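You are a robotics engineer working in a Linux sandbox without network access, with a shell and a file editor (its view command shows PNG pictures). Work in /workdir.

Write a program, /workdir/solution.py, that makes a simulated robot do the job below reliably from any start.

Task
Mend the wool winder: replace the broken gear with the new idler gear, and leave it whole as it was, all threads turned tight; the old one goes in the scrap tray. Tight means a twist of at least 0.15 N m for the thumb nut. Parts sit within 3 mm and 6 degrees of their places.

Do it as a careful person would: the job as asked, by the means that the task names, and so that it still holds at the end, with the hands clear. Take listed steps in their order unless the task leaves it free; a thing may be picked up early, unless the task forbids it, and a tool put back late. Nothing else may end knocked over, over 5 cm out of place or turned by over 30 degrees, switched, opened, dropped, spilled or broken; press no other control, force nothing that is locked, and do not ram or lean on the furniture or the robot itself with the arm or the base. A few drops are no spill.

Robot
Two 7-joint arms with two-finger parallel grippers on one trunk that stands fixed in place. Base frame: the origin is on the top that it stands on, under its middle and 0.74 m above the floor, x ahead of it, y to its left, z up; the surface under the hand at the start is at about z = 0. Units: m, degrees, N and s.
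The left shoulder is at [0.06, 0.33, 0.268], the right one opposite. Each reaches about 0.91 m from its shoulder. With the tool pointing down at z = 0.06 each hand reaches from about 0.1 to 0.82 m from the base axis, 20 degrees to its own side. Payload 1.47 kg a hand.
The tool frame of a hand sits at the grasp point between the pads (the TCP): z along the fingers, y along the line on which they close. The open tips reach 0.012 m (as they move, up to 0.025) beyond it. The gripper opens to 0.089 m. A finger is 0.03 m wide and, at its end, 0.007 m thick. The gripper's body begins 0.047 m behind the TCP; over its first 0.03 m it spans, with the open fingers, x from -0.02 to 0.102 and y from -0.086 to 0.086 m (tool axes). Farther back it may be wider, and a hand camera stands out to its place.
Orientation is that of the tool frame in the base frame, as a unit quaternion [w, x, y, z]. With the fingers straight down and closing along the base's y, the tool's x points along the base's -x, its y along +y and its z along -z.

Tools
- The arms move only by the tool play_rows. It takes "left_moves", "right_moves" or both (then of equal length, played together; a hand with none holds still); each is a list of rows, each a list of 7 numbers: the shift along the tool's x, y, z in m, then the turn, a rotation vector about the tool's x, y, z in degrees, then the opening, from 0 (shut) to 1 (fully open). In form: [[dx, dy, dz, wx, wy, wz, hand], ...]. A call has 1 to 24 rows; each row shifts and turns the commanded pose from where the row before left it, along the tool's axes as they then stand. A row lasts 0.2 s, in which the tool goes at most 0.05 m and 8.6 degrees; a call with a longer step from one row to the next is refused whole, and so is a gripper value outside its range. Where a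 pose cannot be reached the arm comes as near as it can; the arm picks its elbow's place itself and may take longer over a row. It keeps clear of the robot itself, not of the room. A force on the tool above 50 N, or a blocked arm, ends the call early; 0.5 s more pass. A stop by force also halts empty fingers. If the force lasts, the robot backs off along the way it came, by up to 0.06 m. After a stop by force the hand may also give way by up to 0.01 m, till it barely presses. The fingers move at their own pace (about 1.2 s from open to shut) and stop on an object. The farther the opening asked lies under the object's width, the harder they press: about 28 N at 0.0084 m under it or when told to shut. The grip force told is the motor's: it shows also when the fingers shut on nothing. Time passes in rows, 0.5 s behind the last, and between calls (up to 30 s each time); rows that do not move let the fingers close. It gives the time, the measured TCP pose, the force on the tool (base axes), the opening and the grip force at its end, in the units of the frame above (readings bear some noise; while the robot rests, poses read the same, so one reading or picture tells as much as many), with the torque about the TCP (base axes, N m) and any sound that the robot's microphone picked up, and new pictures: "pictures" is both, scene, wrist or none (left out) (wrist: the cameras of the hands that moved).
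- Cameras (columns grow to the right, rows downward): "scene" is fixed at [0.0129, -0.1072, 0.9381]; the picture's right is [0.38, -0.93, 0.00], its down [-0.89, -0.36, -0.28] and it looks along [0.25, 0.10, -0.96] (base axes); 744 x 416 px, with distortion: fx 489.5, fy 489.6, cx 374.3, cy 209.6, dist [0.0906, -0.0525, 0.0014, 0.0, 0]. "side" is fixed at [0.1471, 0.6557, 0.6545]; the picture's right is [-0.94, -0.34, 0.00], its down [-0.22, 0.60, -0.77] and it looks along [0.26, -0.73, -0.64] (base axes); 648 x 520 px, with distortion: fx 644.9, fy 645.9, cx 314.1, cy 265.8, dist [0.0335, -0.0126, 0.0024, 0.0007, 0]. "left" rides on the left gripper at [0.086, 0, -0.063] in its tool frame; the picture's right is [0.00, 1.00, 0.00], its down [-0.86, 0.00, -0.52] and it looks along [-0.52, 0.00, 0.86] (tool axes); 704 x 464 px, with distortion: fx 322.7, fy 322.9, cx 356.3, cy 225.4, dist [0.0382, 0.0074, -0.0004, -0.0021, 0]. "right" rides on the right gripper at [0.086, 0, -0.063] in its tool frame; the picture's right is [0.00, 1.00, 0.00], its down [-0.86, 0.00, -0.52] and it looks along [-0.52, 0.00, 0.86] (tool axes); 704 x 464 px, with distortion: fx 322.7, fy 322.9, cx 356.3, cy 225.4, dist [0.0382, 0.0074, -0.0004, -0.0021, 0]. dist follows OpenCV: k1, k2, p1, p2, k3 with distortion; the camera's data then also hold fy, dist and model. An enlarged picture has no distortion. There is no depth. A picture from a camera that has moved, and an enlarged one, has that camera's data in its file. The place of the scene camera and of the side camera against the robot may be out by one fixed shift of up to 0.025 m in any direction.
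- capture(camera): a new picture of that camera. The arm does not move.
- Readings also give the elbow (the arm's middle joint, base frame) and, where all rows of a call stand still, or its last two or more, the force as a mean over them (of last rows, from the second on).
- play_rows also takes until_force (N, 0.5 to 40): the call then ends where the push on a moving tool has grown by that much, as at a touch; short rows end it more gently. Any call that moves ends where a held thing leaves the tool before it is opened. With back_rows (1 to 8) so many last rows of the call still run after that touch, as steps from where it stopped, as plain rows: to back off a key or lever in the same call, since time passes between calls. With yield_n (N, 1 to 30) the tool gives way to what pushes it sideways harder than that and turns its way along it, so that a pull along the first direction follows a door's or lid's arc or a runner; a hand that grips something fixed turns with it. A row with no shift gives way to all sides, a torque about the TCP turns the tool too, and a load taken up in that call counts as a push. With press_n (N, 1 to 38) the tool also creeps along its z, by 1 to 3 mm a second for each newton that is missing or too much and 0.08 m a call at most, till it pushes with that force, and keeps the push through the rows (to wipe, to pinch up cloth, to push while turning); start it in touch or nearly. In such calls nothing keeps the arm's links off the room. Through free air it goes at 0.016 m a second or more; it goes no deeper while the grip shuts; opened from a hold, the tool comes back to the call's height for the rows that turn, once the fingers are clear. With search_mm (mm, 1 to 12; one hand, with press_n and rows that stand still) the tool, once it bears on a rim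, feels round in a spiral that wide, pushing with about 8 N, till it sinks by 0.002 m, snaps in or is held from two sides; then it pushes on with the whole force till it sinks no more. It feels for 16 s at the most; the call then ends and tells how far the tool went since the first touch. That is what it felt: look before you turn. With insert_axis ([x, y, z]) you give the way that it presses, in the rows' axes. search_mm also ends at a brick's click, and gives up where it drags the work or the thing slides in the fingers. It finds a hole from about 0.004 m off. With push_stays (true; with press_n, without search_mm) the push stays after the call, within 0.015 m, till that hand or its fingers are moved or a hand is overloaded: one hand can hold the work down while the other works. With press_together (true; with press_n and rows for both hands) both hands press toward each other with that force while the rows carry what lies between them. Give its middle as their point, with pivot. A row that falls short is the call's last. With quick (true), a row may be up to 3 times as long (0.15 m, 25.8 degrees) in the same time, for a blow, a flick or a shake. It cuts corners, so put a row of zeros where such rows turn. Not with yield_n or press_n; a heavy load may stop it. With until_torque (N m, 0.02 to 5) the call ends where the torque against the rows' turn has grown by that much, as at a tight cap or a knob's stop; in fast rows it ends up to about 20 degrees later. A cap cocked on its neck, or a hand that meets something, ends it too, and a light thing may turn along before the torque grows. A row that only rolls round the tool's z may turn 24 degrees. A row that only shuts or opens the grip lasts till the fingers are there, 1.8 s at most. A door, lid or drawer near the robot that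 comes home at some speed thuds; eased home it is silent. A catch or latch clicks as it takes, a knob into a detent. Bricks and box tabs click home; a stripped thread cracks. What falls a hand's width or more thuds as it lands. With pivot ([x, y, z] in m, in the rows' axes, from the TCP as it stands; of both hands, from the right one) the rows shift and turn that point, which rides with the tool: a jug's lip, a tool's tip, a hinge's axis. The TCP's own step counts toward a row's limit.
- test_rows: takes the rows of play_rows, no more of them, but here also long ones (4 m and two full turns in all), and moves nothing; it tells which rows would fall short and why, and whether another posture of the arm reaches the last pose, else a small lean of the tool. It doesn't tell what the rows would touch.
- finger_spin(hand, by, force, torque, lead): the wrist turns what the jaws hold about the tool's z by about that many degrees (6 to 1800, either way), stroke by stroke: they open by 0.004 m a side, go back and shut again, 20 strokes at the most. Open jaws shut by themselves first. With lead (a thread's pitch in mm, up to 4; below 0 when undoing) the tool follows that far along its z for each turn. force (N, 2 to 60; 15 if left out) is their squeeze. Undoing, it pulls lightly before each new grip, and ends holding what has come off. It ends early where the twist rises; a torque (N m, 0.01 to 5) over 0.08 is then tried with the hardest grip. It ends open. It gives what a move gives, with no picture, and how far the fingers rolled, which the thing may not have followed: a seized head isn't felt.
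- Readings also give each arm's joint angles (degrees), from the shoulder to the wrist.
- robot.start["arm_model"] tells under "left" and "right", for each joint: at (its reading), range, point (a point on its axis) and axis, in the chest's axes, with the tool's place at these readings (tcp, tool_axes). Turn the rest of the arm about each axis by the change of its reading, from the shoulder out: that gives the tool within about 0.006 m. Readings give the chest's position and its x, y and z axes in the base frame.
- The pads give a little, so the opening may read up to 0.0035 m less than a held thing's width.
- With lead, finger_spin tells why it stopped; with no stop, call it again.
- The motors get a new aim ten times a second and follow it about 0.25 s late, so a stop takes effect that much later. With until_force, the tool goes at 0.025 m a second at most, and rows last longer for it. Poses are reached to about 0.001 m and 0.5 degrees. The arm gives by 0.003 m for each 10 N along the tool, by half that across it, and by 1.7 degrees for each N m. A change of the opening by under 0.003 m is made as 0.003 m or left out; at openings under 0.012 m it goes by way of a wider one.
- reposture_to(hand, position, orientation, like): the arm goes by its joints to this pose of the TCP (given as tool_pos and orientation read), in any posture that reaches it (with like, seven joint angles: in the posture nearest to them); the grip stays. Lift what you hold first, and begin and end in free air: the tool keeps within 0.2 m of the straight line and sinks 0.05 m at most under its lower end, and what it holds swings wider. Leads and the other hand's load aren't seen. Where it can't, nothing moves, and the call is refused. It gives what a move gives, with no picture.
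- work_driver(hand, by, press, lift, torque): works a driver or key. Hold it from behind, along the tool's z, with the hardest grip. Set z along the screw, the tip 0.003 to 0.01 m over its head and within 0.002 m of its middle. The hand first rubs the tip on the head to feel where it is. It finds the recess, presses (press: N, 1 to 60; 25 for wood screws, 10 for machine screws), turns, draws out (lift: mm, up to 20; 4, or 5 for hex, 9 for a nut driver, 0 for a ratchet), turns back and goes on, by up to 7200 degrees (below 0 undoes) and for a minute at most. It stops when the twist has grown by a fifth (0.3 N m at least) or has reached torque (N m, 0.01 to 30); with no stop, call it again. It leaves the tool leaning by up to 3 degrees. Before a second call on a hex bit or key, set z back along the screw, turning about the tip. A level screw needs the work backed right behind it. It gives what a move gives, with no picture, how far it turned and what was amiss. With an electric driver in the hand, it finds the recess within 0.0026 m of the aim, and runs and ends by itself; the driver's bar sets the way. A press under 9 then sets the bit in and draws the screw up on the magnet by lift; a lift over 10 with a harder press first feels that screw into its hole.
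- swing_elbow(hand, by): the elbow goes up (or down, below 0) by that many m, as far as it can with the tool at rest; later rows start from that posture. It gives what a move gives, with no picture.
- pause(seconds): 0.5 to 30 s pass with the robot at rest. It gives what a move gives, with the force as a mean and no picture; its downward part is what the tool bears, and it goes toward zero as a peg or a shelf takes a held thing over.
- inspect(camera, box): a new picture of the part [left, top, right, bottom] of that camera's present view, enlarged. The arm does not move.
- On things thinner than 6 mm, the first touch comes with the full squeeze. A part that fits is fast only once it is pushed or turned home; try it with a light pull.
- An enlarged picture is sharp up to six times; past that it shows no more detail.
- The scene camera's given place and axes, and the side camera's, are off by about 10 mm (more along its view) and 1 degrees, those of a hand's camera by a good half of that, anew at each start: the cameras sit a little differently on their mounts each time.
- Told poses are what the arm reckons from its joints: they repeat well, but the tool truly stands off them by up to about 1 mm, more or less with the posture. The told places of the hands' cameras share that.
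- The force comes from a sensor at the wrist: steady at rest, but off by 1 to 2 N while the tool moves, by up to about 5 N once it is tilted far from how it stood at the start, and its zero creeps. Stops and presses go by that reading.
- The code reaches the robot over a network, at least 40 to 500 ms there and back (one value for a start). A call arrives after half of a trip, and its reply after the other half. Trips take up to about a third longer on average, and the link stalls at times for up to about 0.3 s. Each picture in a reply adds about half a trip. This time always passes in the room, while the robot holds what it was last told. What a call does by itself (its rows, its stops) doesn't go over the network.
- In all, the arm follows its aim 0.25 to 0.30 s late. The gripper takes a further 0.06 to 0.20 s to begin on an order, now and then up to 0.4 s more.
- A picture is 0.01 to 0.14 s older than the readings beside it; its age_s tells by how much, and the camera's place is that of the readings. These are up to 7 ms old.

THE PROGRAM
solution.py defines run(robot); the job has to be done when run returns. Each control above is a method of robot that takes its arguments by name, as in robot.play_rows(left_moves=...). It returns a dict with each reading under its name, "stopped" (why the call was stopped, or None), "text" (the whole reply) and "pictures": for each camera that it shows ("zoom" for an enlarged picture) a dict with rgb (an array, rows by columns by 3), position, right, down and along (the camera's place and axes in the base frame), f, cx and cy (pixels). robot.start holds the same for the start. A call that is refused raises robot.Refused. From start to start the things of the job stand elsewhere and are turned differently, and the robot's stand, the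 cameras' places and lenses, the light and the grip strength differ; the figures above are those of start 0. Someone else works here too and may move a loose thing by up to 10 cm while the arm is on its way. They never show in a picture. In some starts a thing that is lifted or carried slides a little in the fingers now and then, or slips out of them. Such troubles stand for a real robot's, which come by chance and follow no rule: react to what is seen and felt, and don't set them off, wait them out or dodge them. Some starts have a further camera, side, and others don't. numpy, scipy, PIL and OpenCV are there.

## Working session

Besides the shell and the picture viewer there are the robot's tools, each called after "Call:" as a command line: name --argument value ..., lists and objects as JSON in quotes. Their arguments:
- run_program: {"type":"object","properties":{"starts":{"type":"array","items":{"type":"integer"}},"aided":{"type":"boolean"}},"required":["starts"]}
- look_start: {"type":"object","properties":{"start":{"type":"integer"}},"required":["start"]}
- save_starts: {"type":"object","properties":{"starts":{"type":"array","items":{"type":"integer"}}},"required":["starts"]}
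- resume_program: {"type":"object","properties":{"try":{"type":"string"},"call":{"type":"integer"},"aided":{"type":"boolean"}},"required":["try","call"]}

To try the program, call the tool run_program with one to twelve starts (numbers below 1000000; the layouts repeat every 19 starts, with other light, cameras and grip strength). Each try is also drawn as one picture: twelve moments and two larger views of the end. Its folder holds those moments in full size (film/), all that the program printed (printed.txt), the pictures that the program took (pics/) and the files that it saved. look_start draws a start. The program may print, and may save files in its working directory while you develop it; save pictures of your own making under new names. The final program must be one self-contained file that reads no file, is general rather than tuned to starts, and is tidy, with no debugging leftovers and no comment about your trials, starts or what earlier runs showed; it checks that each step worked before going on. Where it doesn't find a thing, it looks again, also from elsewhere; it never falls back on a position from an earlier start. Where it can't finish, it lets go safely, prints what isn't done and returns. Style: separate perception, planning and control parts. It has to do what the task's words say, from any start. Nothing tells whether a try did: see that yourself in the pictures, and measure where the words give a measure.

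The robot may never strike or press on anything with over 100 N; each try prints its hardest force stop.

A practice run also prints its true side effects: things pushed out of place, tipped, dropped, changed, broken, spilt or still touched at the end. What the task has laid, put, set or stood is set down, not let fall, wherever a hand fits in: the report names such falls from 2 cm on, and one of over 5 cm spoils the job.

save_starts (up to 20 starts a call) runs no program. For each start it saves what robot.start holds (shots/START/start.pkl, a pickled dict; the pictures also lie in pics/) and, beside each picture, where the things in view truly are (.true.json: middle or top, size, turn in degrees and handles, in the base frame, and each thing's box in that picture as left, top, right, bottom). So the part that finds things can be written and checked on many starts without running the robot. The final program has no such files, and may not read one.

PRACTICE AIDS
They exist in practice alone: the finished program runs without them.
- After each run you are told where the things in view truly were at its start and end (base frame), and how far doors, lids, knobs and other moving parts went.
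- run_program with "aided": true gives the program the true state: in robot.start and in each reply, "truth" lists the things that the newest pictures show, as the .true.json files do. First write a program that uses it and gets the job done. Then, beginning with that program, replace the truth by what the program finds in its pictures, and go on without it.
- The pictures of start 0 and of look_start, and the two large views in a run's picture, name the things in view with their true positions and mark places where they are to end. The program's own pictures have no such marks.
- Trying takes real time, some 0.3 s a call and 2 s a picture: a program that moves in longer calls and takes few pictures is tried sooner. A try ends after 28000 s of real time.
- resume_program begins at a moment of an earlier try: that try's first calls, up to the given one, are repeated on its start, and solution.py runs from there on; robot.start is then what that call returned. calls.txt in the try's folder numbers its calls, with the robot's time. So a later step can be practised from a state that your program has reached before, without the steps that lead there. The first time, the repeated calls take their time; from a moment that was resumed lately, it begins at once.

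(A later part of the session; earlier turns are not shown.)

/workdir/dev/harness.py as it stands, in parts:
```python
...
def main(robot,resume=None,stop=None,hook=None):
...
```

```bash
cd /workdir/dev; cat p7_control.py p8_crew.py
```

```text
# ======================================================================================
# Control: one hand's moves, its touch and its camera
# ======================================================================================

class Setback(Exception):
    """A step didn't work out; it may be tried again."""


class OutOfReach(Setback):
    """No hand can get to any of the poses that would do."""


class Link:
    """The robot, and its newest readings."""

    def __init__(self, robot):
        self.robot, self.reply = robot, robot.start

    def ask(self, control, **arguments):
        try:
            return getattr(self.robot, control)(**arguments)
        except self.robot.Refused as refusal:
            raise Setback(f'the robot refused {control}: {refusal}') from None

    def act(self, control, **arguments):
        self.reply = self.ask(control, **arguments)
        return self.reply

    def heard(self, sound):
        return any('heard' in line and sound in line for line in self.reply['text'].splitlines())


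WRIST_RANGE = 160
CLEAR_HEIGHT = 0.40
SQUEEZE = 0.010                                        # how far under a thing's width the fingers are told to go
STIFFNESS = np.array([6700.0, 6700.0, 3300.0])         # of the arm, in N/m


class Hand:
    def __init__(self, link, side):
        self.link, self.side = link, side
        self.outward = 1 if side == 'left' else -1
        start = link.robot.start
        self.shoulder = np.add(start['arm_model'][side]['point'][1], start['chest position'])
        self.mount = Mount()
        self.lens = View(start['pictures'][side], self.mount)
        self.camera = inverse(self.tool) @ self.lens.told
        self.calibrated = False
        self.opening = self.width
        self.zero = np.zeros(6)
        self.load = None                               # the part in the fingers,
        self.pinch = None                              # where they have it,
        self.hold = None                               # and its pose in the tool's frame
        self.held_width = None

    # ---- readings

    def read(self, name):
        return self.link.reply[f'{self.side}_{name}']

    @property
    def tool(self):
        w, x, y, z = self.read('orientation')
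        return pose(self.read('tool_pos'), Rotation.from_quat([x, y, z, w]).as_matrix())

    @property
    def width(self):
        return self.read('grip_width')

    @property
    def wrench(self):
        """Force and torque on the tool since it was last tared."""
        return np.concatenate([self.read('ft_force'), self.read('torque')]) - self.zero

    def tare(self):
        self.zero = self.zero + self.wrench

    # ---- reach

    def _wrist(self, T):
        return T[:3, 3] - 0.15 * T[:3, 2] - self.shoulder

    def _bearing(self, T):
        x, y, _ = self._wrist(T)
        return np.degrees(np.arctan2(y, x))

    def wrist_turn(self, T):
        """About how far the last joint stands from the middle of its range at that pose."""
        return wrap(twist(T) - self._bearing(T) - 180)

    def strain(self, T):
        """How awkward the pose is for the arm: 0 at ease, without end if out of the question."""
        arm = self._wrist(T)[:2]
        span, wrist = np.hypot(*arm), abs(self.wrist_turn(T))
        if wrist > WRIST_RANGE or not 0.17 < span < 0.68:
            return np.inf
        from_trunk = np.hypot(*(self.shoulder[:2] + arm * np.clip(-self.shoulder[:2] @ arm / span ** 2, 0, 1)))
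        gripper = np.array([self.shoulder[:2] + arm, flat(T @ self.camera)])
        from_other_arm = np.hypot(*(gripper - self.shoulder[:2] * [1, -1]).T).min()
        return ((wrist / WRIST_RANGE) ** 4 + max(0, 0.27 - span, span - 0.58) / 0.04
                + max(0, 0.12 - from_trunk) / 0.006 + max(0, 0.23 - from_other_arm) / 0.015)

    def facing(self, point, wrist):
        """The tool's yaw over the point with the last joint about so far from the middle of its range."""
        return -self.outward * wrist - self.wrist_turn(pointing_down(point, 0))

    def strain_over(self, place):
        point = (*place, 0.0)
        return self.strain(pointing_down(point, self.facing(point, 90)))

    def reaches(self, *goals):
        """Whether the arm can go through these poses."""
        poses = [self.tool]
        for goal in goals:
            poses += self.trail(poses[-1], goal, step=0.3, sweep=45)
        rows = [self.row(difference(np.eye(4), inverse(a) @ b)) for a, b in zip(poses, poses[1:])]
        return 'every row is in reach' in self.link.ask('test_rows', **{f'{self.side}_moves': rows[:24]})['text']

    # ---- rows

    def trail(self, start, goal, step=0.04, sweep=8.4, count=None):
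        """Evenly spaced poses after start up to goal; the wrist turns the way that its range allows."""
        spin = self.wrist_turn(goal) - self.wrist_turn(start) + wrap(self._bearing(goal) - self._bearing(start))
        if abs(wrap(spin)) < 25:
            spin = wrap(spin)
        rest = difference(start, pose(goal[:3, 3], (turn('z', -spin) @ goal)[:3, :3]))
        count = count or int(np.ceil(max(np.linalg.norm(rest[:3]) / step,
                                         (abs(spin) + np.linalg.norm(rest[3:])) / sweep, 1)))
        return [nudged(nudged(start, rest * share), [0, 0, 0, 0, 0, spin * share])
                for share in np.arange(1, count + 1) / count]

    def row(self, step=(0,) * 6):
        return [float(v) for v in step] + [float(np.clip(self.opening / FULL_OPENING, 0, 1))]

    def still(self, count=2):
        return [self.row()] * count

    def rows_to(self, *goals, step=0.04):
        """Rows from the measured pose through the goals, with a halt at each."""
        rows, here = [], self.tool
        for goal in goals:
            change = difference(here, goal)
            if goal is goals[-1] or np.linalg.norm(change[:3]) > 0.002 or np.linalg.norm(change[3:]) > 1:
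                poses = [here] + self.trail(here, goal, step)
                rows += [self.row(difference(np.eye(4), inverse(a) @ b)) for a, b in zip(poses, poses[1:])]
                rows += self.still(1)
                here = goal
        return rows

    def rows_by(self, shift, step=0.04):
        """Rows that shift the commanded pose, in base axes."""
        count = max(1, int(np.ceil(np.linalg.norm(shift) / step)))
        return [self.row([*(self.tool[:3, :3].T @ shift / count), 0, 0, 0]) for _ in range(count)]

    def rows_rolling(self, degrees, step=23):
        count = max(1, int(np.ceil(abs(degrees) / step)))
        return [self.row([0, 0, 0, 0, 0, degrees / count])] * count

    def rows_opening(self, opening):
        self.opening = min(opening, FULL_OPENING)
        return self.still(1)

    # ---- moves

    def play(self, rows, **options):
        """Play the rows, and tell whether something stopped them. A load that is gone is a setback."""
        for first in range(0, len(rows), 24):
            stopped = self.link.act('play_rows', **{f'{self.side}_moves': rows[first:first + 24]}, **options)['stopped']
            self._check_load()
            if stopped:
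                return True
        return False

    def _check_load(self):
        if self.load and self.width < self.held_width - 0.005:
            raise Setback(f'the {self.forget_load().name} slipped out of the fingers')

    def go(self, *goals, step=0.04, leeway=0.004, **options):
        """Move through free air to the last of the goals."""
        if self.play(self.rows_to(*goals, step=step), **options):
            raise Setback(f'the {self.side} hand was stopped: {self.link.reply["stopped"]}')
        miss = difference(self.tool, goals[-1])
        if np.linalg.norm(miss[:3]) > leeway or np.linalg.norm(miss[3:]) > 3:
            raise Setback(f'the {self.side} hand fell short of its goal')

    def lift(self, height, force, step=0.005):
        """Rise by that height unless something resists with that force; tell whether the way was free."""
        return not self.play(self.rows_by(UP * height, step) + self.still(1), until_force=force)

    def feel_down(self, height):
        """Sink until the tool meets something, or to 5 mm under the height; gives how far above that it ends."""
        for _ in range(3):
            self.play(self.rows_by(UP * (height - 0.005 - self.tool[2, 3]), 0.0012), until_force=3.5)
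            if self.tool[2, 3] < height + 0.002:
                break
        return self.tool[2, 3] - height

    def relax(self):
        """Move until the tool bears next to no force."""
        for _ in range(4):
            give = self.wrench[:3] / STIFFNESS
            if np.linalg.norm(give) < 0.0008:
                break
            self.play(self.rows_by(give) + self.still())

    def reposture(self, goal):
        """Rise, and go to a high pose with the elbow up and the wrist unwound."""
        self.play(self.rows_by(UP * max(0.0, CLEAR_HEIGHT - self.tool[2, 3])))
        x, y, z, w = Rotation.from_matrix(goal[:3, :3]).as_quat()
        like = [-self.outward * self._bearing(goal), -25, 0, 115, 0, 95, self.outward * self.wrist_turn(goal)]
        self.link.act('reposture_to', hand=self.side, position=goal[:3, 3].tolist(), orientation=[w, x, y, z], like=like)

    def raise_elbow(self):
        """Bring the elbow back up, if it has drifted to a side."""
        elbow, wrist = self.read('elbow') - self.shoulder, self._wrist(self.tool)
        if abs(np.cross(UP, unit(wrist * [1, 1, 0])) @ elbow) > 0.07:
            self.link.act('swing_elbow', hand=self.side, by=0.1)

    @property
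    def rest(self):
        return pointing_down((0.27, 0.52 * self.outward, CLEAR_HEIGHT), 180)

    # ---- the fingers

    def set_opening(self, opening):
        self.play(self.rows_opening(opening))

    def close_on(self, part, pinch, T):
        """Shut the fingers on the part, which lies at T; they bring it to their middle."""
        self.set_opening(pinch.width - 2 * SQUEEZE)
        if not -0.005 < self.width - pinch.width < 0.003:
            raise Setback(f"the fingers didn't close on the {part.name}")
        self.load, self.pinch, self.held_width = part, pinch, self.width
        self.hold = inverse(self.tool) @ T
        self.hold[1, 3] -= (self.hold @ pinch.frame)[1, 3]

    def forget_load(self):
        part, self.load = self.load, None
        part.last_seen = flat(self.tool @ self.hold)
        return part

    def let_go(self):
        """Open the fingers and draw them up."""
        if self.load:
            self.forget_load()
        if self.opening < self.width - 0.002:
            self.play(self.rows_opening(self.width + RELEASE) + self.still(1))
        if self.play(self.rows_by(difference(self.tool, backed(self.tool, 0.06))[:3], 0.005) + self.still(1), until_force=6):
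            raise Setback(f'the {self.side} hand is caught')

    # ---- the camera

    def viewpoint(self, point, yaw, pitch, distance):
        """The tool pose from which the camera looks at the point."""
        T = pointing_down((0, 0, 0), yaw, pitch)
        camera = T @ self.camera
        return shifted(T, point - distance * camera[:3, 2] - camera[:3, 3])

    def look(self, points=None, at_load=False):
        """A new view, enlarged to the points if any are given."""
        if points is None:
            picture = self.link.ask('capture', camera=self.side)['pictures'][self.side]
        else:
            self.lens.told = self.tool @ self.camera
            size = self.lens.size
            pixels = np.clip(self.lens.project(points), 0, size)
            half = size * np.clip((np.ptp(pixels, axis=0) / size).max() * 1.15, 1 / 6, 1) / 2
            middle = np.clip((pixels.min(axis=0) + pixels.max(axis=0)) / 2, half, size - half)
            corners = [int(round(v)) for v in (*(middle - half), *(middle + half))]
            picture = self.link.ask('inspect', camera=self.side, box=corners)['pictures']['zoom']
        blockers = [(fingers(round(self.width, 3)).pieces, self.tool, 0.0 if at_load else 0.001)]
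        if self.load and not at_load:
            blockers.append((self.load.shape.pieces, self.tool @ self.hold, 0.004))
        return View(picture, self.mount, blockers)


# ======================================================================================
# Control: the two hands as a crew that travels over the bench and looks for things
# ======================================================================================

LOOKOUTS = [(0.25, 0.0), (0.2, 0.18), (0.24, -0.28), (0.42, 0.14), (0.4, -0.2), (0.14, 0.08), (0.14, -0.12),
            (0.3, 0.34), (0.3, -0.42)]
HOVER = 0.06


class Crew:
    """The right hand works on the winder; the left one fetches what the right one can't reach."""

    def __init__(self, robot, bench):
        self.link, self.bench = Link(robot), bench
        self.worker, self.helper = self.hands = Hand(self.link, 'right'), Hand(self.link, 'left')
        self.uncharted = []                            # wide views that aren't in the chart yet
        self.wrists = cycle((100, -60, 20))

    # ---- getting about

    def travel(self, hand, goal, *beyond):
        """Take the hand to the goal if it can get there, and on through the poses beyond; tell whether it went."""
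        for route in plan_routes(self.bench, hand, goal)[:3]:
            if hand.reaches(*route, *beyond):
                hand.go(*route, leeway=0.009)
                hand.raise_elbow()
                return True
        return False

    def park(self, hand):
        if distance(hand.tool[:3, 3], hand.rest[:3, 3]) > 0.02 and not self.travel(hand, hand.rest):
            hand.reposture(hand.rest)

    def approach(self, choices, hover, what, but=None):
        """Bring a hand to a hover over the best of the choices that it can reach; gives that choice."""
        missed = []
        for choice in rank(self.bench, choices, but):
            hand = choice.hand
            if sum(other.hand is hand for other in missed) < 10 and not any(alike(choice, other) for other in missed):
                self.park(self.helper if hand is self.worker else self.worker)
                if not hand.load:
                    hand.opening = choice.opening
                if self.travel(hand, backed(choice.pose, hover), choice.pose):
                    return choice
                missed.append(choice)
        for hand in {choice.hand for choice in missed}:
            hand.reposture(hand.rest)
        raise OutOfReach(f'no hand can get at {what}')

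    def overlook(self, place, wrist, hands):
        """A wide view from high over the place, and the hand that took it."""
        point = np.array([*place, 0.0])
        choices = [Choice(hand, hand.viewpoint(point, hand.facing(point, wrist + off), pitch, 0.46), FULL_OPENING,
                          abs(off) / 40 + abs(pitch - 22) / 10 + 3 * (hand is self.helper))
                   for hand, off, pitch in product(hands, range(-160, 161, 40), (22, 8, 36))]
        hand = self.approach(choices, 0, 'the lookout').hand
        self.uncharted.append(hand.look())
        return hand, self.uncharted[-1]

    # ---- the first look round

    def survey(self):
        """Find the winder, the tray and the new gear, and chart the rest."""
        self.helper.reposture(self.helper.rest)
        self.worker.reposture(pointing_down((0.33, -0.1, CLEAR_HEIGHT), -30))
        self._find_winder()
        self.calibrate(self.worker)
        wanted = [self.bench.tray, self.bench.parts[-1]]
        for place in LOOKOUTS[1:3]:
            hand, view = self.overlook(place, 100, [self.worker])
            for thing in wanted:
                if thing.pose is None:
                    self.spot(hand, thing, view, place, 0.3)
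        for thing in wanted:
            if thing.pose is None:
                self.find(thing)
        self.update_chart()

    def _find_winder(self):
        winder, wrist = self.bench.winder, next(self.wrists)
        for place in LOOKOUTS[:5]:
            _, view = self.overlook(place, wrist, [self.worker])
            T = recognise(view, winder, Search(view, winder, []).candidates(place, 0.3), [], UNCALIBRATED, FAR)
            if T is not None:
                winder.pose = upright(*flat(T), 0, heading(T))
                return
        raise Setback("the winder isn't in sight")

    def calibrate(self, hand):
        """Learn the true place of the hand's camera from views of the winder from all sides."""
        winder, views = self.bench.winder, []
        middle = carry(winder.pose, (0, 0, 0.04))
        for wrist in (125, 35, -50, -125):
            choices = [Choice(hand, hand.viewpoint(middle, hand.facing(middle, wrist + off), pitch, 0.4 + pitch / 700),
                              FULL_OPENING, abs(off) / 10 + pitch / 3) for off in (0, 20, -20) for pitch in (0, 10, 20, 30)]
            self.approach(choices, 0, 'a view of the winder')
            views.append(hand.look())
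        T = fit_mount(views, winder, self.bench.things(but=winder))
        if T is None:
            raise Setback(f"the {hand.side} camera's views of the winder don't agree")
        hand.calibrated = True
        if hand is self.worker:
            winder.pose = T
            self.uncharted += views

    def update_chart(self):
        self.bench.chart(self.uncharted)
        self.uncharted = []

    # ---- finding one thing

    def identify(self, hand, thing, guess):
        """Look closely whether the thing lies near that pose, a part any way up; its pose, or None."""
        bench, others = self.bench, self.bench.bodies(but=thing)
        view = hand.look(surroundings(thing, guess, 0.03))
        if thing not in bench.parts:
            return recognise(view, thing, [guess], others, ON_TOP, FAR[2:])
        tumbles = Search(view, thing, bench.things(but=thing)).tumbles(carry(guess, thing.shape.middle)[:2])
        guesses = [slid(T, view.eye, z) for T in tumbles for z in bench.levels(thing, T)]
        T = recognise(view, thing, guesses, others, LOOSE, FAR[3:] + NEAR[3:])
        return None if T is None else bench.settled(thing, T, view.eye)

    def spot(self, hand, thing, view, place, span):
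        """Search the view for the thing, within the span round the place; tell whether it is found."""
        for guess in Search(view, thing, self.bench.things(but=thing)).candidates(place, span):
            if self.bench.has_room(thing, guess):
                thing.pose = self.identify(hand, thing, guess)
                if thing.pose is not None:
                    return True
        return False

    def find(self, thing):
        """Look for a lost thing, first where it was last seen, then all over the bench."""
        near = LOOKOUTS[0] if thing.last_seen is None else thing.last_seen
        for place in [near, near] + sorted(LOOKOUTS, key=lambda place: distance(place, near)):
            try:
                hand, view = self.overlook(place, next(self.wrists), self.hands)
            except OutOfReach:
                continue
            if not hand.calibrated:
                self.calibrate(hand)
                hand, view = self.overlook(place, 100, [hand])
            if self.spot(hand, thing, view, place, 0.25):
                return
        raise Setback(f"the {thing.name} isn't in sight")

    def locate(self, thing):
        if thing.pose is None:
            self.find(thing)
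            self.update_chart()

    def confirm(self, hand, thing, T):
        """Measure a loose thing from close by, or search round about; tell whether it lies at T as thought."""
        thing.pose, thing.last_seen = None, flat(T)
        view = hand.look(surroundings(thing, T, 0.012))
        standing = lean(T) < 0.01 and not (thing in self.bench.parts and self.bench.on_shaft(thing, T))
        seen = recognise(view, thing, [T], self.bench.bodies(), ON_TOP if standing else LOOSE, FAR[2:3] + NEAR)
        if seen is None:
            self.spot(hand, thing, hand.look(), flat(T), 0.13)
        else:
            thing.pose = seen if standing else self.bench.settled(thing, seen, view.eye)
        return thing.pose is not None and thing.lies_at(T)

    # ---- looking at the work in hand

    def _view_of_seat(self, part):
        seat = self.bench.winder.pose @ part.seat
        return self.worker.look(np.vstack([surroundings(part, seat, 0.01), carry(seat, ring(0.062, 0, 8))]))

    def sight_winder(self, part):
        """The winder's pose as the working hand sees it from where it is, over the part's seat."""
        winder = self.bench.winder
        fit = fit_shape([self._view_of_seat(part)], winder.shape, winder.pose, STANDING_FAST, NEAR[1:])
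        if fit.score < 0.45:
            raise Setback("the winder doesn't look as it should")
        return fit.pose

    def sight_load(self, hand):
        """Measure how the held part sits in the fingers, in which it may have slid."""
        part, tool = hand.load, hand.tool
        T = tool @ hand.hold
        view = hand.look(surroundings(part, T, 0.01), at_load=True)
        guesses = [raised(T, -slide) for slide in np.arange(0, 0.017, 0.004)]
        guesses += [nudged(guesses[1], [0, 0, 0, *(tool[:3, 1] * angle)]) for angle in (10, -10)]
        T = recognise(view, part, guesses, [], IN_FINGERS, axes=tool[:3, :3])
        if T is None:
            raise Setback(f"the {part.name} doesn't show in the fingers")
        hand.hold = inverse(tool) @ T

    def shows_seated(self, part, seat):
        """Whether the part, just let go, is seen on its seat."""
        T = recognise(self._view_of_seat(part), part, [seat], self.bench.bodies(), ON_SEAT, NEAR[1:])
        return T is not None and distance(T[:3, 3], seat[:3, 3]) < 0.003
```

```bash
cd /workdir/dev; cat p9_job.py; cat harness.py drops.py; cat short.sh seg.sh
```

```text
# ======================================================================================
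# Control: clicking parts on, and turning the thumb nut
# ======================================================================================

STROKE = 90.0               # degrees that the nut is turned between two grips
LEAD = 0.00025              # how far it moves along its thread in a stroke
THREAD = 0.0064             # how far it stands above its seat when the thread begins to take
TIGHT = 0.22                # N m


def click_on(hand):
    """Push the held part straight down until it snaps on."""
    for _ in range(12):
        hand.play(hand.rows_by(hand.wrench[:3] / STIFFNESS * [1, 1, 0] - UP * 0.0016) + hand.still(2))
        snapped = hand.link.heard('snap')
        if snapped or hand.wrench[2] > 34:
            break
    hand.relax()
    if not snapped:
        raise Setback(f"the {hand.load.name} didn't click on")


class NutRunner:
    """Turns the thumb nut in strokes that are short enough for the fingers to stay clear of the shafts."""

    def __init__(self, hand, nut, seat):
        self.hand, self.grip, self.width = hand, seat @ usual_grip(nut), nut.pinches[0].width

    def _reach_back(self, height, way):
        """Open the fingers and turn back for a stroke that way (1 tightens); gives the rows to the nut at that height."""
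        hand, start = self.hand, raised(self.grip, height) @ turn('z', -way * STROKE / 2)
        back = wrap(twist(hand.tool) - twist(start))
        hand.play(hand.rows_opening(self.width + 0.01) + hand.rows_rolling(back) + hand.still(1))
        return hand.rows_to(start)

    def _stroke(self, way, pace=23):
        return self.hand.rows_opening(self.width - SQUEEZE) + self.hand.rows_rolling(way * STROKE, pace)

    def _two_strokes(self, height, way):
        hand = self.hand
        hand.play(self._reach_back(height, way) + self._stroke(way)
                  + hand.rows_opening(self.width + 0.01) + hand.rows_rolling(-way * STROKE) + self._stroke(way) + hand.still(1))
        if hand.width < self.width - 0.005:
            raise Setback("the fingers didn't close on the thumb nut")
        self.grip[:2, 3] += (hand.wrench[:3] / STIFFNESS)[:2]

    def _comes_up(self):
        """Try the nut with a light pull."""
        height = self.hand.tool[2, 3]
        free = self.hand.lift(0.005, force=5, step=0.001)
        if not free:
            self.hand.play(self.hand.rows_by(UP * (height - self.hand.tool[2, 3])))
        return free

    def undo(self, height):
        """Turn the nut back from that height over its seat, until it lifts off its thread in the fingers."""
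        for turned in np.arange(0, 1.6 * THREAD, 2 * LEAD):
            self._two_strokes(min(height + turned + LEAD, THREAD), -1)
            if self._comes_up():
                return
        raise Setback("the thumb nut doesn't come off")

    def start(self):
        """Start the held nut, which rests on its stud, on the thread."""
        hand = self.hand
        axis = hand.tool @ hand.hold
        hand.play(hand.rows_to(raised(axis, -0.001) @ turn('z', -STROKE / 2) @ inverse(hand.hold)))
        if self._comes_up():
            raise Setback("the thumb nut's thread doesn't take")
        hand.forget_load()

    def run_down(self):
        """Run the nut down, briskly until its last turn, then with care until it meets the plate, and tighten it."""
        hand = self.hand
        for height in np.arange(THREAD - LEAD, 6 * LEAD, -2 * LEAD):
            self._two_strokes(height, 1)
        for height in np.arange(4, -12, -1) * LEAD:
            hand.play(self._reach_back(max(height, 0), 1))
            if hand.play(self._stroke(1, pace=5.7), until_torque=0.08) and self._tighten():
                return
        raise Setback("the thumb nut doesn't get tight")

    def _tighten(self):
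        """Turn on in small steps until the wrist feels the twist that is asked and some to spare; tell whether it does."""
        hand, peak = self.hand, 0.0
        for _ in range(3):
            hand.play(self._reach_back(0, 1))
            hand.tare()
            hand.set_opening(self.width - SQUEEZE)
            for _ in range(10):
                hand.play(hand.rows_rolling(6, 2))
                peak = max(peak, hand.wrench[5])
                if peak >= TIGHT:
                    return True
            if peak < 0.08:
                break
        return peak > 0.18


# ======================================================================================
# The job
# ======================================================================================

SHAFT_TOPS = 0.076          # the height at which a part's underside is clear of the shafts
TRIES = 7


class Job:
    def __init__(self, robot):
        self.bench = Bench()
        self.crew = Crew(robot, self.bench)

    def steps(self):
        cone, crank, nut, plate, broken, new = self.bench.parts
        return ([('look over the bench', self.crew.survey)]
                + [(f'take off the {part.name}', partial(self.lay_aside, part)) for part in (cone, crank, nut, plate)]
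                + [('put the broken gear in the scrap tray', partial(self.scrap, broken))]
                + [(f'fit the {part.name}', partial(self.fit, part)) for part in (new, plate, nut, crank, cone)]
                + [('take the hands away', self.withdraw)])

    def attempt(self, step):
        """Do a step, trying again after setbacks, every other time with a new grasp; tell whether it got done."""
        for count in range(TRIES):
            try:
                if count:
                    self.back_off(empty_handed=count % 2 == 0)
                step()
                return True
            except Setback as setback:
                print(f'Setback: {setback}.')
        return False

    def back_off(self, empty_handed):
        """Get the hands up and away from the work; a part that doesn't come along is left where it is."""
        for hand in self.crew.hands:
            if hand.tool[2, 3] < 0.16 and not (hand.load and hand.lift(0.04, force=8)):
                hand.let_go()
            if hand.load and empty_handed:
                self.set_down(hand)

    def withdraw(self):
        for hand in self.crew.hands:
            self.crew.park(hand)

    def give_up(self):
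        """Put down what is held, if need be on the spot, and take the hands away."""
        if not self.attempt(partial(self.back_off, empty_handed=True)):
            for hand in self.crew.hands:
                if hand.load:
                    self.attempt(partial(self.lower, hand, hand.tool[2, 3] - hand.load.shape.bottom(hand.tool @ hand.hold), np.inf))
        self.attempt(self.withdraw)

    # ---- taking hold

    def take(self, part):
        """Get the part into a hand, from wherever it is; gives that hand."""
        for hand in self.crew.hands:
            if hand.load is part:
                return hand
        if not part.seated:
            self.crew.locate(part)
        return self.take_off(part) if part.seated or self.bench.on_shaft(part, part.pose) else self.pick_up(part)

    def come_down(self, hand, tool):
        """Lower the open fingers from a hover round what they are to take."""
        hand.go(backed(tool, hand.tool[2, 3] - tool[2, 3] - 0.01), tool, step=0.005, until_force=4)

    def take_off(self, part):
        """Take a part off its shaft, and lift it clear."""
        bench, hand = self.bench, self.crew.worker
        pinch, grip = part.pinches[0], usual_grip(part)
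        seat = bench.winder.pose @ part.seat
        T = seat if part.seated else min(part.twins(part.pose), key=partial(swing, seat))
        self.crew.approach([Choice(hand, T @ grip, pinch.width + SPARE_OPENING)], HOVER, f'the {part.name}', but=part)
        if part.seated:
            T = seat = self.crew.sight_winder(part) @ part.seat
        elif self.crew.confirm(hand, part, T):
            T = min(part.twins(part.pose), key=partial(swing, seat))
        else:
            raise Setback(f'the {part.name} has moved')
        self.come_down(hand, T @ grip)
        bench.note(part, seated=False)
        if part.fixing == 'thread':
            height = T[2, 3] - seat[2, 3]
            NutRunner(hand, part, raised(T, -height)).undo(height)
            T = hand.tool @ inverse(grip)
        hand.close_on(part, pinch, T)
        if not hand.lift(max(0.02, SHAFT_TOPS - T[2, 3]), force=38 if part.fixing == 'click' else 15, step=0.004):
            raise Setback(f"the {part.name} doesn't come off")
        return hand

    def pick_up(self, part, make_room=True):
        """Take a loose part with the hand that is best placed for it; another part that hems it in is moved first."""
        crew = self.crew
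        for _ in range(5):
            crew.locate(part)
            choices, T = grasp_choices(crew.hands, part), part.pose
            try:
                hand, tool, _, _, grasp = crew.approach(choices, HOVER, f'the {part.name}', but=part)
            except OutOfReach:
                if not (make_room and self.bench.neighbours(part)):
                    part.lose()
                    raise
                self.set_down(self.pick_up(self.bench.neighbours(part)[0], make_room=False))
                continue
            if not hand.calibrated:
                crew.calibrate(hand)
            elif crew.confirm(hand, part, T):
                break
        else:
            raise Setback(f"the {part.name} doesn't stay in one place")
        T, grip = part.pose, inverse(T) @ tool
        tool = tool_for(part, T, grasp)
        self.come_down(hand, T @ grip if tool is None else tool)
        if not crew.confirm(hand, part, T):
            raise Setback(f'the {part.name} was moved')
        T = part.pose
        part.lose()
        hand.close_on(part, grasp.pinch, T)
        if not hand.lift(0.015, force=15):
            raise Setback(f'the {part.name} is caught')
        return hand

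    # ---- putting down

    def lower(self, hand, height, leeway=0.012):
        """Lower the held part until it touches, as it should with the tool at about that height, and let go."""
        part = hand.load
        hand.play(hand.rows_by(UP * (height + 0.012 - hand.tool[2, 3]), 0.005), until_force=4)
        if not -0.004 < hand.feel_down(height) < leeway:
            raise Setback(f"the {part.name} didn't meet the surface where it should")
        hand.let_go()

    def set_down(self, hand):
        """Put the held part on a free spot of the bench, and look how it lies there."""
        part = hand.load
        tool = self.crew.approach(spot_choices(self.bench, hand, self.crew.worker), 0.04, 'a free spot').pose
        self.lower(hand, tool[2, 3])
        T = tool @ hand.hold
        self.crew.confirm(hand, part, raised(T, -part.shape.bottom(T)))

    def lay_aside(self, part):
        self.set_down(self.take(part))
        self.crew.locate(part)

    def scrap(self, gear):
        crew, tray = self.crew, self.bench.tray
        if not gear.seated and not any(hand.load for hand in crew.hands):
            crew.locate(gear)
            if self.bench.in_tray(gear):
                return
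        hand = self.take_upright(gear)
        crew.locate(tray)
        T = tray.pose
        tool = crew.approach(tray_choices(self.bench, hand), HOVER, 'the scrap tray').pose
        if not crew.confirm(hand, tray, T):
            raise Setback('the scrap tray was moved')
        tool = shifted(tool, tray.pose[:3, 3] - T[:3, 3])
        hand.go(raised(tool, HOVER - 0.01))
        self.lower(hand, tool[2, 3], leeway=0.008)
        crew.confirm(hand, tray, tray.pose)
        crew.confirm(hand, gear, upright(*flat(tool @ hand.hold), 0.004, heading(tool @ hand.hold)))
        crew.locate(tray)
        if not self.bench.in_tray(gear):
            raise Setback("the broken gear isn't seen in the tray")

    # ---- building the winder up again

    def take_upright(self, part):
        """Get the part into the working hand, under it and the right way up, by way of the bench if need be."""
        for _ in range(5):
            hand = self.take(part)
            if hand is self.crew.worker and slant(inverse(hand.hold)) < 12:
                return hand
            self.set_down(hand)
        raise Setback(f"the {part.name} can't be stood up")

    def fit(self, part):
        bench, crew = self.bench, self.crew
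        hand = self.take_upright(part)
        hover = max(0.03, SHAFT_TOPS - part.seat[2, 3])
        place = crew.approach(seat_choices(bench, hand), hover, f"the {part.name}'s seat").detail
        crew.sight_load(hand)
        winder = crew.sight_winder(part)
        tool = winder @ place @ inverse(hand.hold)
        hand.go(raised(tool, hover - 0.003))
        hand.tare()
        height = tool[2, 3] + {'thread': THREAD, 'click': 0.001}.get(part.fixing, 0.0)
        hand.play(hand.rows_by(UP * (height + 0.016 - hand.tool[2, 3]), 0.004), until_force=3.5)
        gap = hand.feel_down(height)
        if not -0.004 < gap < (0.004 if part.fixing == 'thread' else 0.002):
            raise Setback(f'the {part.name} stops {gap / MM:.0f} mm above its seat')
        if part.fixing == 'click':
            click_on(hand)
        elif part.fixing == 'thread':
            runner = NutRunner(hand, part, winder @ part.seat)
            runner.start()
            runner.run_down()
        hand.let_go()
        if not crew.shows_seated(part, winder @ place):
            raise Setback(f"the {part.name} isn't seen on its seat")
        bench.note(part, seated=True)


def run(robot):
    job = Job(robot)
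    steps = job.steps()
    for done, (_, step) in enumerate(steps):
        if not job.attempt(step):
            job.give_up()
            print('Not done: ' + '; '.join(name for name, _ in steps[done:]) + '.')
            return
    print('The winder is mended, and the broken gear is in the scrap tray.')
"""dev only: logging wrapper"""
import sys,time,json,pickle,traceback,os,warnings; warnings.simplefilter("ignore",DeprecationWarning)
sys.path.insert(0,'/workdir/dev')
import numpy as np, core
from core import *
np.set_printoptions(suppress=True,precision=2,linewidth=200)
LOG=None
def log(*a):
    LOG.write(' '.join(str(x) for x in a)+'\n'); LOG.flush()
def fmt(T):
    e=Rotation.from_matrix(T[:3,:3]).as_euler('xyz',degrees=True)
    return '(%.2f %.2f %.2f | %.1f %.1f %.1f)'%(*(T[:3,3]*1000),*e)
class Proxy:
    def __init__(s,robot,n=0):
        s._r=robot; s.start=robot.start; s.Refused=robot.Refused; s.n=n; s.truth={}; s.job=None; s.handled=set()
    def __getattr__(s,name):
        if name.startswith('__'): raise AttributeError(name)
        f=getattr(s._r,name)
        def call(**kw):
            s.n+=1
            fr=sys._getframe(1); names=[]
            while fr and len(names)<9:
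                n=fr.f_code.co_name
                if n not in('ask','act','play','attempt','run','main','<module>','w'): names.append(n)
                if n=='attempt': break
                fr=fr.f_back
            where='/'.join(names[::-1])
            try: r=f(**kw)
            except s.Refused as e:
                log('#%d'%s.n,where,name,'REFUSED',e); raise
            for t in r.get('truth',[]) or []:
                o=s.truth.get(t['name'])
                if o and not (s.job and any(k.load and NAMES.get(k.load.name,k.load.name)==t['name'] for k in s.job.crew.hands)) and 'centre' in t and 'centre' in o and t['name'] not in('padded arm',) and np.linalg.norm(np.subtract(o['centre'],t['centre']))>0.006 and t['name'] not in s.handled: log('    MOVED',t['name'],o['centre'],o.get('yaw'),'->',t['centre'],t.get('yaw'),t.get('tilt'))
                s.truth[t['name']]=t; s.handled.discard(t['name'])
            if s.job:
                for k in s.job.crew.hands:
                    if k.load: s.handled.add(NAMES.get(k.load.name,k.load.name))
            if name in('capture','inspect'): log('#%d'%s.n,where,name,kw.get('camera'),kw.get('box','')); s.fresh={t['name'] for t in r.get('truth',[]) or []}; return r
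            if name=='test_rows': log('#%d'%s.n,where,name,r['text'][:200].replace('\n',' ')); return r
            h='left' if 'left_moves' in kw or kw.get('hand')=='left' else 'right'
            w,x,y,z=r[h+'_orientation']; T=pose(r[h+'_tool_pos'],Rotation.from_quat([x,y,z,w]).as_matrix())@DOWN
            ex=[l[:260] for l in r['text'].split('\n') if not l.startswith(('t:','left_','right_','chest','left joints','right joints'))]
            ex=[l if 'changed by as much' not in l else 'TOUCH' for l in ex]
            z0=np.zeros(6)
            if s.job: z0=[k for k in s.job.crew.hands if k.side==h][0].zero
            j=r[h+'_joint angles']
            log('#%d'%s.n,'%.0fs'%r['t'],where,h[0],fmt(T),'F',np.round(r[h+'_ft_force']-z0[:3],1),'Tz %.3f'%(r[h+'_torque'][2]-z0[5]),'w %.1f/%.0f'%(r[h+'_grip_width']*1000,r[h+'_finger_force']),'j3 %.0f j7 %.0f'%(j[2],j[6]),*ex)
            return r
        return call
NAMES={'cone':'winding cone','new gear':'idler gear','winder':'broken gear'}
def install(P):
    fs=core.fit_shape; rec=core.recognise; cand=core.Search.candidates; rk=core.rank
    def fit_shape(views,shape,guess,*a,**k):
        f=fs(views,shape,guess,*a,**k); P.fits.append(f)
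        if sys._getframe(1).f_code.co_name!='recognise': log('    fit winder',fmt(f.pose),'score %.2f n %d'%(f.score,f.count),'mount',k['mount'].step*[1000,1000,1000,1,1,1] if k.get('mount') else '')
        return f
    def recognise(view,thing,guesses,*a,**k):
        P.fits=[]; t0=time.process_time(); T=rec(view,thing,guesses,*a,**k)
        if not P.fits: log('    rec',thing.name,'no guesses'); return T
        f=max(P.fits,key=lambda f:f.score)
        t=P.truth.get(NAMES.get(thing.name,thing.name)); tr=''
        if t: tr='mid %s TRUE %s yaw %s tilt %s'%(carry(f.pose,thing.shape.middle)*1000,np.array(t['centre'])*1000,t.get('yaw'),t.get('tilt'))
        log('    rec',thing.name,'OK' if T is not None else 'NO',fmt(f.pose),'d',difference(guesses[0],f.pose)*[1000,1000,1000,1,1,1],'score %.2f n %d tint %.2f'%(f.score,f.count,tint_share(view,thing,f.pose)),'fits %d %.1fs'%(len(P.fits),time.process_time()-t0),tr)
        return T
    def candidates(self,*a,**k):
        t=time.process_time(); c=cand(self,*a,**k); log('    cand',self.thing.name,[(*np.round(T[:2,3]*1000).astype(int).tolist(),round(heading(T))) for T in c],'%.1fs'%(time.process_time()-t)); return c
    def rank(bench,choices,but=None):
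        t=time.process_time(); r=rk(bench,choices,but)
        log('    rank %d of %d'%(len(r),len(choices)),*[('%s %s pen %.1f str %.1f'%(c.hand.side[0],fmt(c.pose@DOWN),c.penalty,c.hand.strain(c.pose)),(c.detail.side,c.detail.pitch) if isinstance(c.detail,Grasp) else '') for c in r[:1]],'%.1fs'%(time.process_time()-t)); return r
    core.fit_shape=fit_shape; core.recognise=recognise; core.Search.candidates=candidates; core.rank=rank; P.fits=[]
def dump(job,name):
    link=job.crew.link; r=link.robot; link.robot=None; rep=link.reply; link.reply={k:v for k,v in rep.items() if k!='pictures'}
    pickle.dump(job,open(name,'wb')); link.robot=r; link.reply=rep
def load(name):
    job=pickle.load(open(name,'rb')); b=job.bench; f=Bench()
    held={h.side:(h.load.pinches.index(h.pinch) if h.load else None) for h in job.crew.hands}
    for o,n in zip(b.parts+[b.tray,b.winder],f.parts+[f.tray,f.winder]):
        for k,v in n.__dict__.items():
            if k not in('pose','last_seen','seated') or k not in o.__dict__: setattr(o,k,v)
    for k,v in f.__dict__.items(): b.__dict__.setdefault(k,v)
    p=b.parts[0]; T,ls=p.pose,p.last_seen; b.note(p,p.seated); p.pose,p.last_seen=T,ls
    return job
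def chart(job,name):
    h=job.bench.heights(); im=cv2.applyColorMap(np.clip(np.sqrt(h/0.3)*255,0,255).astype(np.uint8),cv2.COLORMAP_JET); im[h==0]=255
    cv2.imwrite(name,im[::-1,::-1])
def main(robot,resume=None,stop=None,hook=None):
    global LOG
    LOG=open('log.txt','w'); first=0
    P=Proxy(robot); install(P)
    if resume:
        job=load(resume); first=job.step_no; P.n=job.call_no; job.crew.link.robot=P
        if 'right_tool_pos' in robot.start: job.crew.link.reply=robot.start
    else: job=Job(P)
    P.job=job
    def say(*a):
        log('PRINT',*a); print('#%d'%P.n,*a)
        if 'slipped' in a[0] or 'show' in a[0] or 'moved' in a[0]:
            P.capture(camera='scene'); P.capture(camera='right')
            log('    TRUTH',[(t['name'],t['centre'],t.get('yaw'),t.get('tilt')) for t in P.truth.values() if t['name'] in ('winding cone','crank','thumb nut','bridge plate','broken gear','idler gear','scrap tray')])
    core.print=say
    steps=job.steps(); t0=time.time()
    own=hook(job,P) if hook else None
    if own: steps=own; first=0
    for i,(name,step) in enumerate(steps):
        if i<first: continue
        if i==stop: break
        job.step_no=i; job.call_no=P.n; dump(job,'state%02d.pkl'%i); log('=== step',i,name,'call',P.n,'real %.0f cpu %.0f'%(time.time()-t0,time.process_time()))
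        try:
            if not job.attempt(step): print('GAVE UP at',name); job.give_up(); break
        except Exception: print(traceback.format_exc()[-900:]); log(traceback.format_exc()); break
        finally: chart(job,'chart%02d.png'%i)
        if 'truth' in robot.start: P.capture(camera='scene')
    else: print('DONE',P.n,'calls')
    job.step_no=i; job.call_no=P.n; dump(job,'state_end.pkl')
"""dev only: deliberate drops"""
from harness import *
from functools import partial
def drop(job,P,name,pitch,height,place=None,yaw=None,roll=0):
    part=[p for p in job.bench.parts if p.name==name][0]
    hand=job.take_upright(part)
    if place is None:
        c=rank(job.bench,spot_choices(job.bench,hand,hand))[0]; place=flat(c.pose)
    T=pointing_down((*place,0.2),hand.facing((*place,0),0) if yaw is None else yaw,pitch)@turn('x',roll)
    T=shifted(T,[*(np.array(place)-flat(T@hand.hold)),height-part.shape.bottom(T@hand.hold)])
    assert job.crew.travel(hand,T)
    hand.forget_load(); hand.set_opening(0.088); hand.play(hand.rows_by(UP*0.1)+hand.still(4))
    P.capture(camera='scene'); t=P.truth[NAMES.get(name,name)]; log('DROPPED',name,t['centre'],t.get('yaw'),t.get('tilt')); print('dropped',name,t['centre'],t.get('tilt'))
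def recover(job,name):
    part=[p for p in job.bench.parts if p.name==name][0]
    job.set_down(job.take_upright(part))
def part(job,name): return [p for p in job.bench.parts if p.name==name][0]
# usage: short.sh [run] : outline of a run
R=${1:-$(ls /workdir/runs | tail -1)}
grep -E "===|PRINT|DROPPED|rec .* NO|Traceback|Error|rank.*\(-?1, |rank 0|close_on|lower/feel_down|cand" /workdir/runs/$R/log.txt | sed -E 's/ +/ /g; s/ d \[[^]]*\]//; s/ n [0-9]+ tint [0-9.]+ fits [0-9]+ [0-9.]+s//; s/ j3.*j7 -?[0-9]*//; s/[a-z_/]*\/(close_on|feel_down)[a-z_/]*/\1/; s/ Tz [-0-9.]+//; s/\.[0-9]+//g' | cut -c1-${2:-150}
# usage: seg.sh run from to [exclude] [width]
awk -v a=$2 -v b=$3 '/^#[0-9]+/{n=substr($1,2)+0} n>=a&&n<=b' /workdir/runs/$1/log.txt | grep -vE "${4:-inspect|every row is in reach}" | sed -E 's/ +/ /g; s/ fits ([0-9]+) / f\1 /; s/take_upright\/take\///; s/approach\/travel\///; s/-0\.0 /0 /g; s/ TRUE / T/; s/right hand out of reach.*/OOR/' | cut -c1-${5:-190}
```

```bash
cd /workdir; for s in 7 9 11; do grep "===" runs/032_start$s/log.txt | cut -c1-70 | tr '\n' ';'; echo; done; sh dev/mkcore.sh; cat > solution.py <<'E'
import sys; sys.path.insert(0,'/workdir/dev')
import harness
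def run(robot): harness.main(robot,resume='/workdir/runs/032_start9/state08.pkl',stop=9)
E
cat dev/mkcore.sh
```

```text
=== step 0 look over the bench call 0 real 0 cpu 0;=== step 1 take off the cone call 31 real 101 cpu 5;=== step 2 take off the crank call 46 real 160 cpu 6;=== step 3 take off the thumb nut call 60 real 211 cpu 7;=== step 4 take off the bridge plate call 125 real 545 cpu 8;=== step 5 put the broken gear in the scrap tray call 139 real 601 cpu;=== step 6 fit the new gear call 156 real 659 cpu 10;=== step 7 fit the bridge plate call 176 real 720 cpu 10;=== step 8 fit the thumb nut call 194 real 783 cpu 10;
=== step 0 look over the bench call 0 real 0 cpu 0;=== step 1 take off the cone call 31 real 103 cpu 5;=== step 2 take off the crank call 47 real 166 cpu 6;=== step 3 take off the thumb nut call 61 real 220 cpu 7;=== step 4 take off the bridge plate call 126 real 584 cpu 9;=== step 5 put the broken gear in the scrap tray call 140 real 639 cpu;=== step 6 fit the new gear call 157 real 697 cpu 10;=== step 7 fit the bridge plate call 175 real 756 cpu 10;=== step 8 fit the thumb nut call 193 real 820 cpu 11;
=== step 0 look over the bench call 0 real 0 cpu 0;=== step 1 take off the cone call 31 real 83 cpu 5;=== step 2 take off the crank call 45 real 132 cpu 6;=== step 3 take off the thumb nut call 60 real 186 cpu 7;=== step 4 take off the bridge plate call 125 real 515 cpu 8;=== step 5 put the broken gear in the scrap tray call 139 real 564 cpu;=== step 6 fit the new gear call 156 real 619 cpu 10;=== step 7 fit the bridge plate call 175 real 672 cpu 10;=== step 8 fit the thumb nut call 194 real 732 cpu 11;
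cd /workdir/dev; cat $(ls p[0-9]*_*.py | sort) > core.py
```

Call:
resume_program --try "032_start9" --call 193 --aided true

```text
start 9: the program ran to its end; ended at 625 s after 63 calls; force stops 0; side effects: none; picture: runs/036_start9/film.png
truly, at the start (base frame, m): drive gear middle [0.315, 0.095, 0.043], turned -90.0 degrees; idler gear middle [0.198, 0.182, 0.006], turned 51.0 degrees; bridge plate middle [0.315, 0.059, 0.036], turned -90.0 degrees; thumb nut middle [0.315, 0.047, 0.048], turned -90.0 degrees; crank middle [0.315, 0.109, 0.077], turned -90.0 degrees; winding cone middle [0.315, 0.007, 0.104], turned -90.0 degrees; broken gear middle [0.315, 0.047, 0.024], turned -90.0 degrees; dish top [0.246, -0.152, 0.004], turned -86.0 degrees; wool winder leaflet middle [0.542, 0.025, 0.133], turned -81.0 degrees; finial middle [0.305, 0.39, 0.015], turned -180.0 degrees; bust section middle [0.358, 0.5, 0.04], turned -100.0 degrees; padded arm middle [0.222, 0.454, 0.007], turned -93.0 degrees
truly, at the end (base frame, m): drive gear middle [0.315, 0.095, 0.043], turned -90.0 degrees; spindle gear middle [0.315, 0.011, 0.042], turned -90.0 degrees; idler gear middle [0.315, 0.047, 0.024], turned 110.0 degrees; bridge plate middle [0.316, 0.058, 0.036], turned -90.0 degrees; thumb nut middle [0.315, 0.047, 0.047], turned -53.0 degrees; crank middle [0.378, -0.149, 0.019], turned -90.0 degrees; winding cone middle [0.15, 0.018, 0.048], turned -135.0 degrees; broken gear middle [0.248, -0.15, 0.01], turned -90.0 degrees; dish top [0.246, -0.152, 0.004], turned -86.0 degrees; wool winder leaflet middle [0.542, 0.025, 0.133], turned -81.0 degrees; scrap tray middle [0.246, -0.152, 0.009], turned -86.0 degrees; finial middle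 [0.305, 0.39, 0.015], turned -180.0 degrees; bust section middle [0.358, 0.5, 0.04], turned -100.0 degrees; padded arm middle [0.223, 0.534, 0.007], turned -86.0 degrees; padded arm middle [0.222, 0.454, 0.007], turned -93.0 degrees; dress form foot middle [0.285, 0.65, 0.013], turned -90.0 degrees
```

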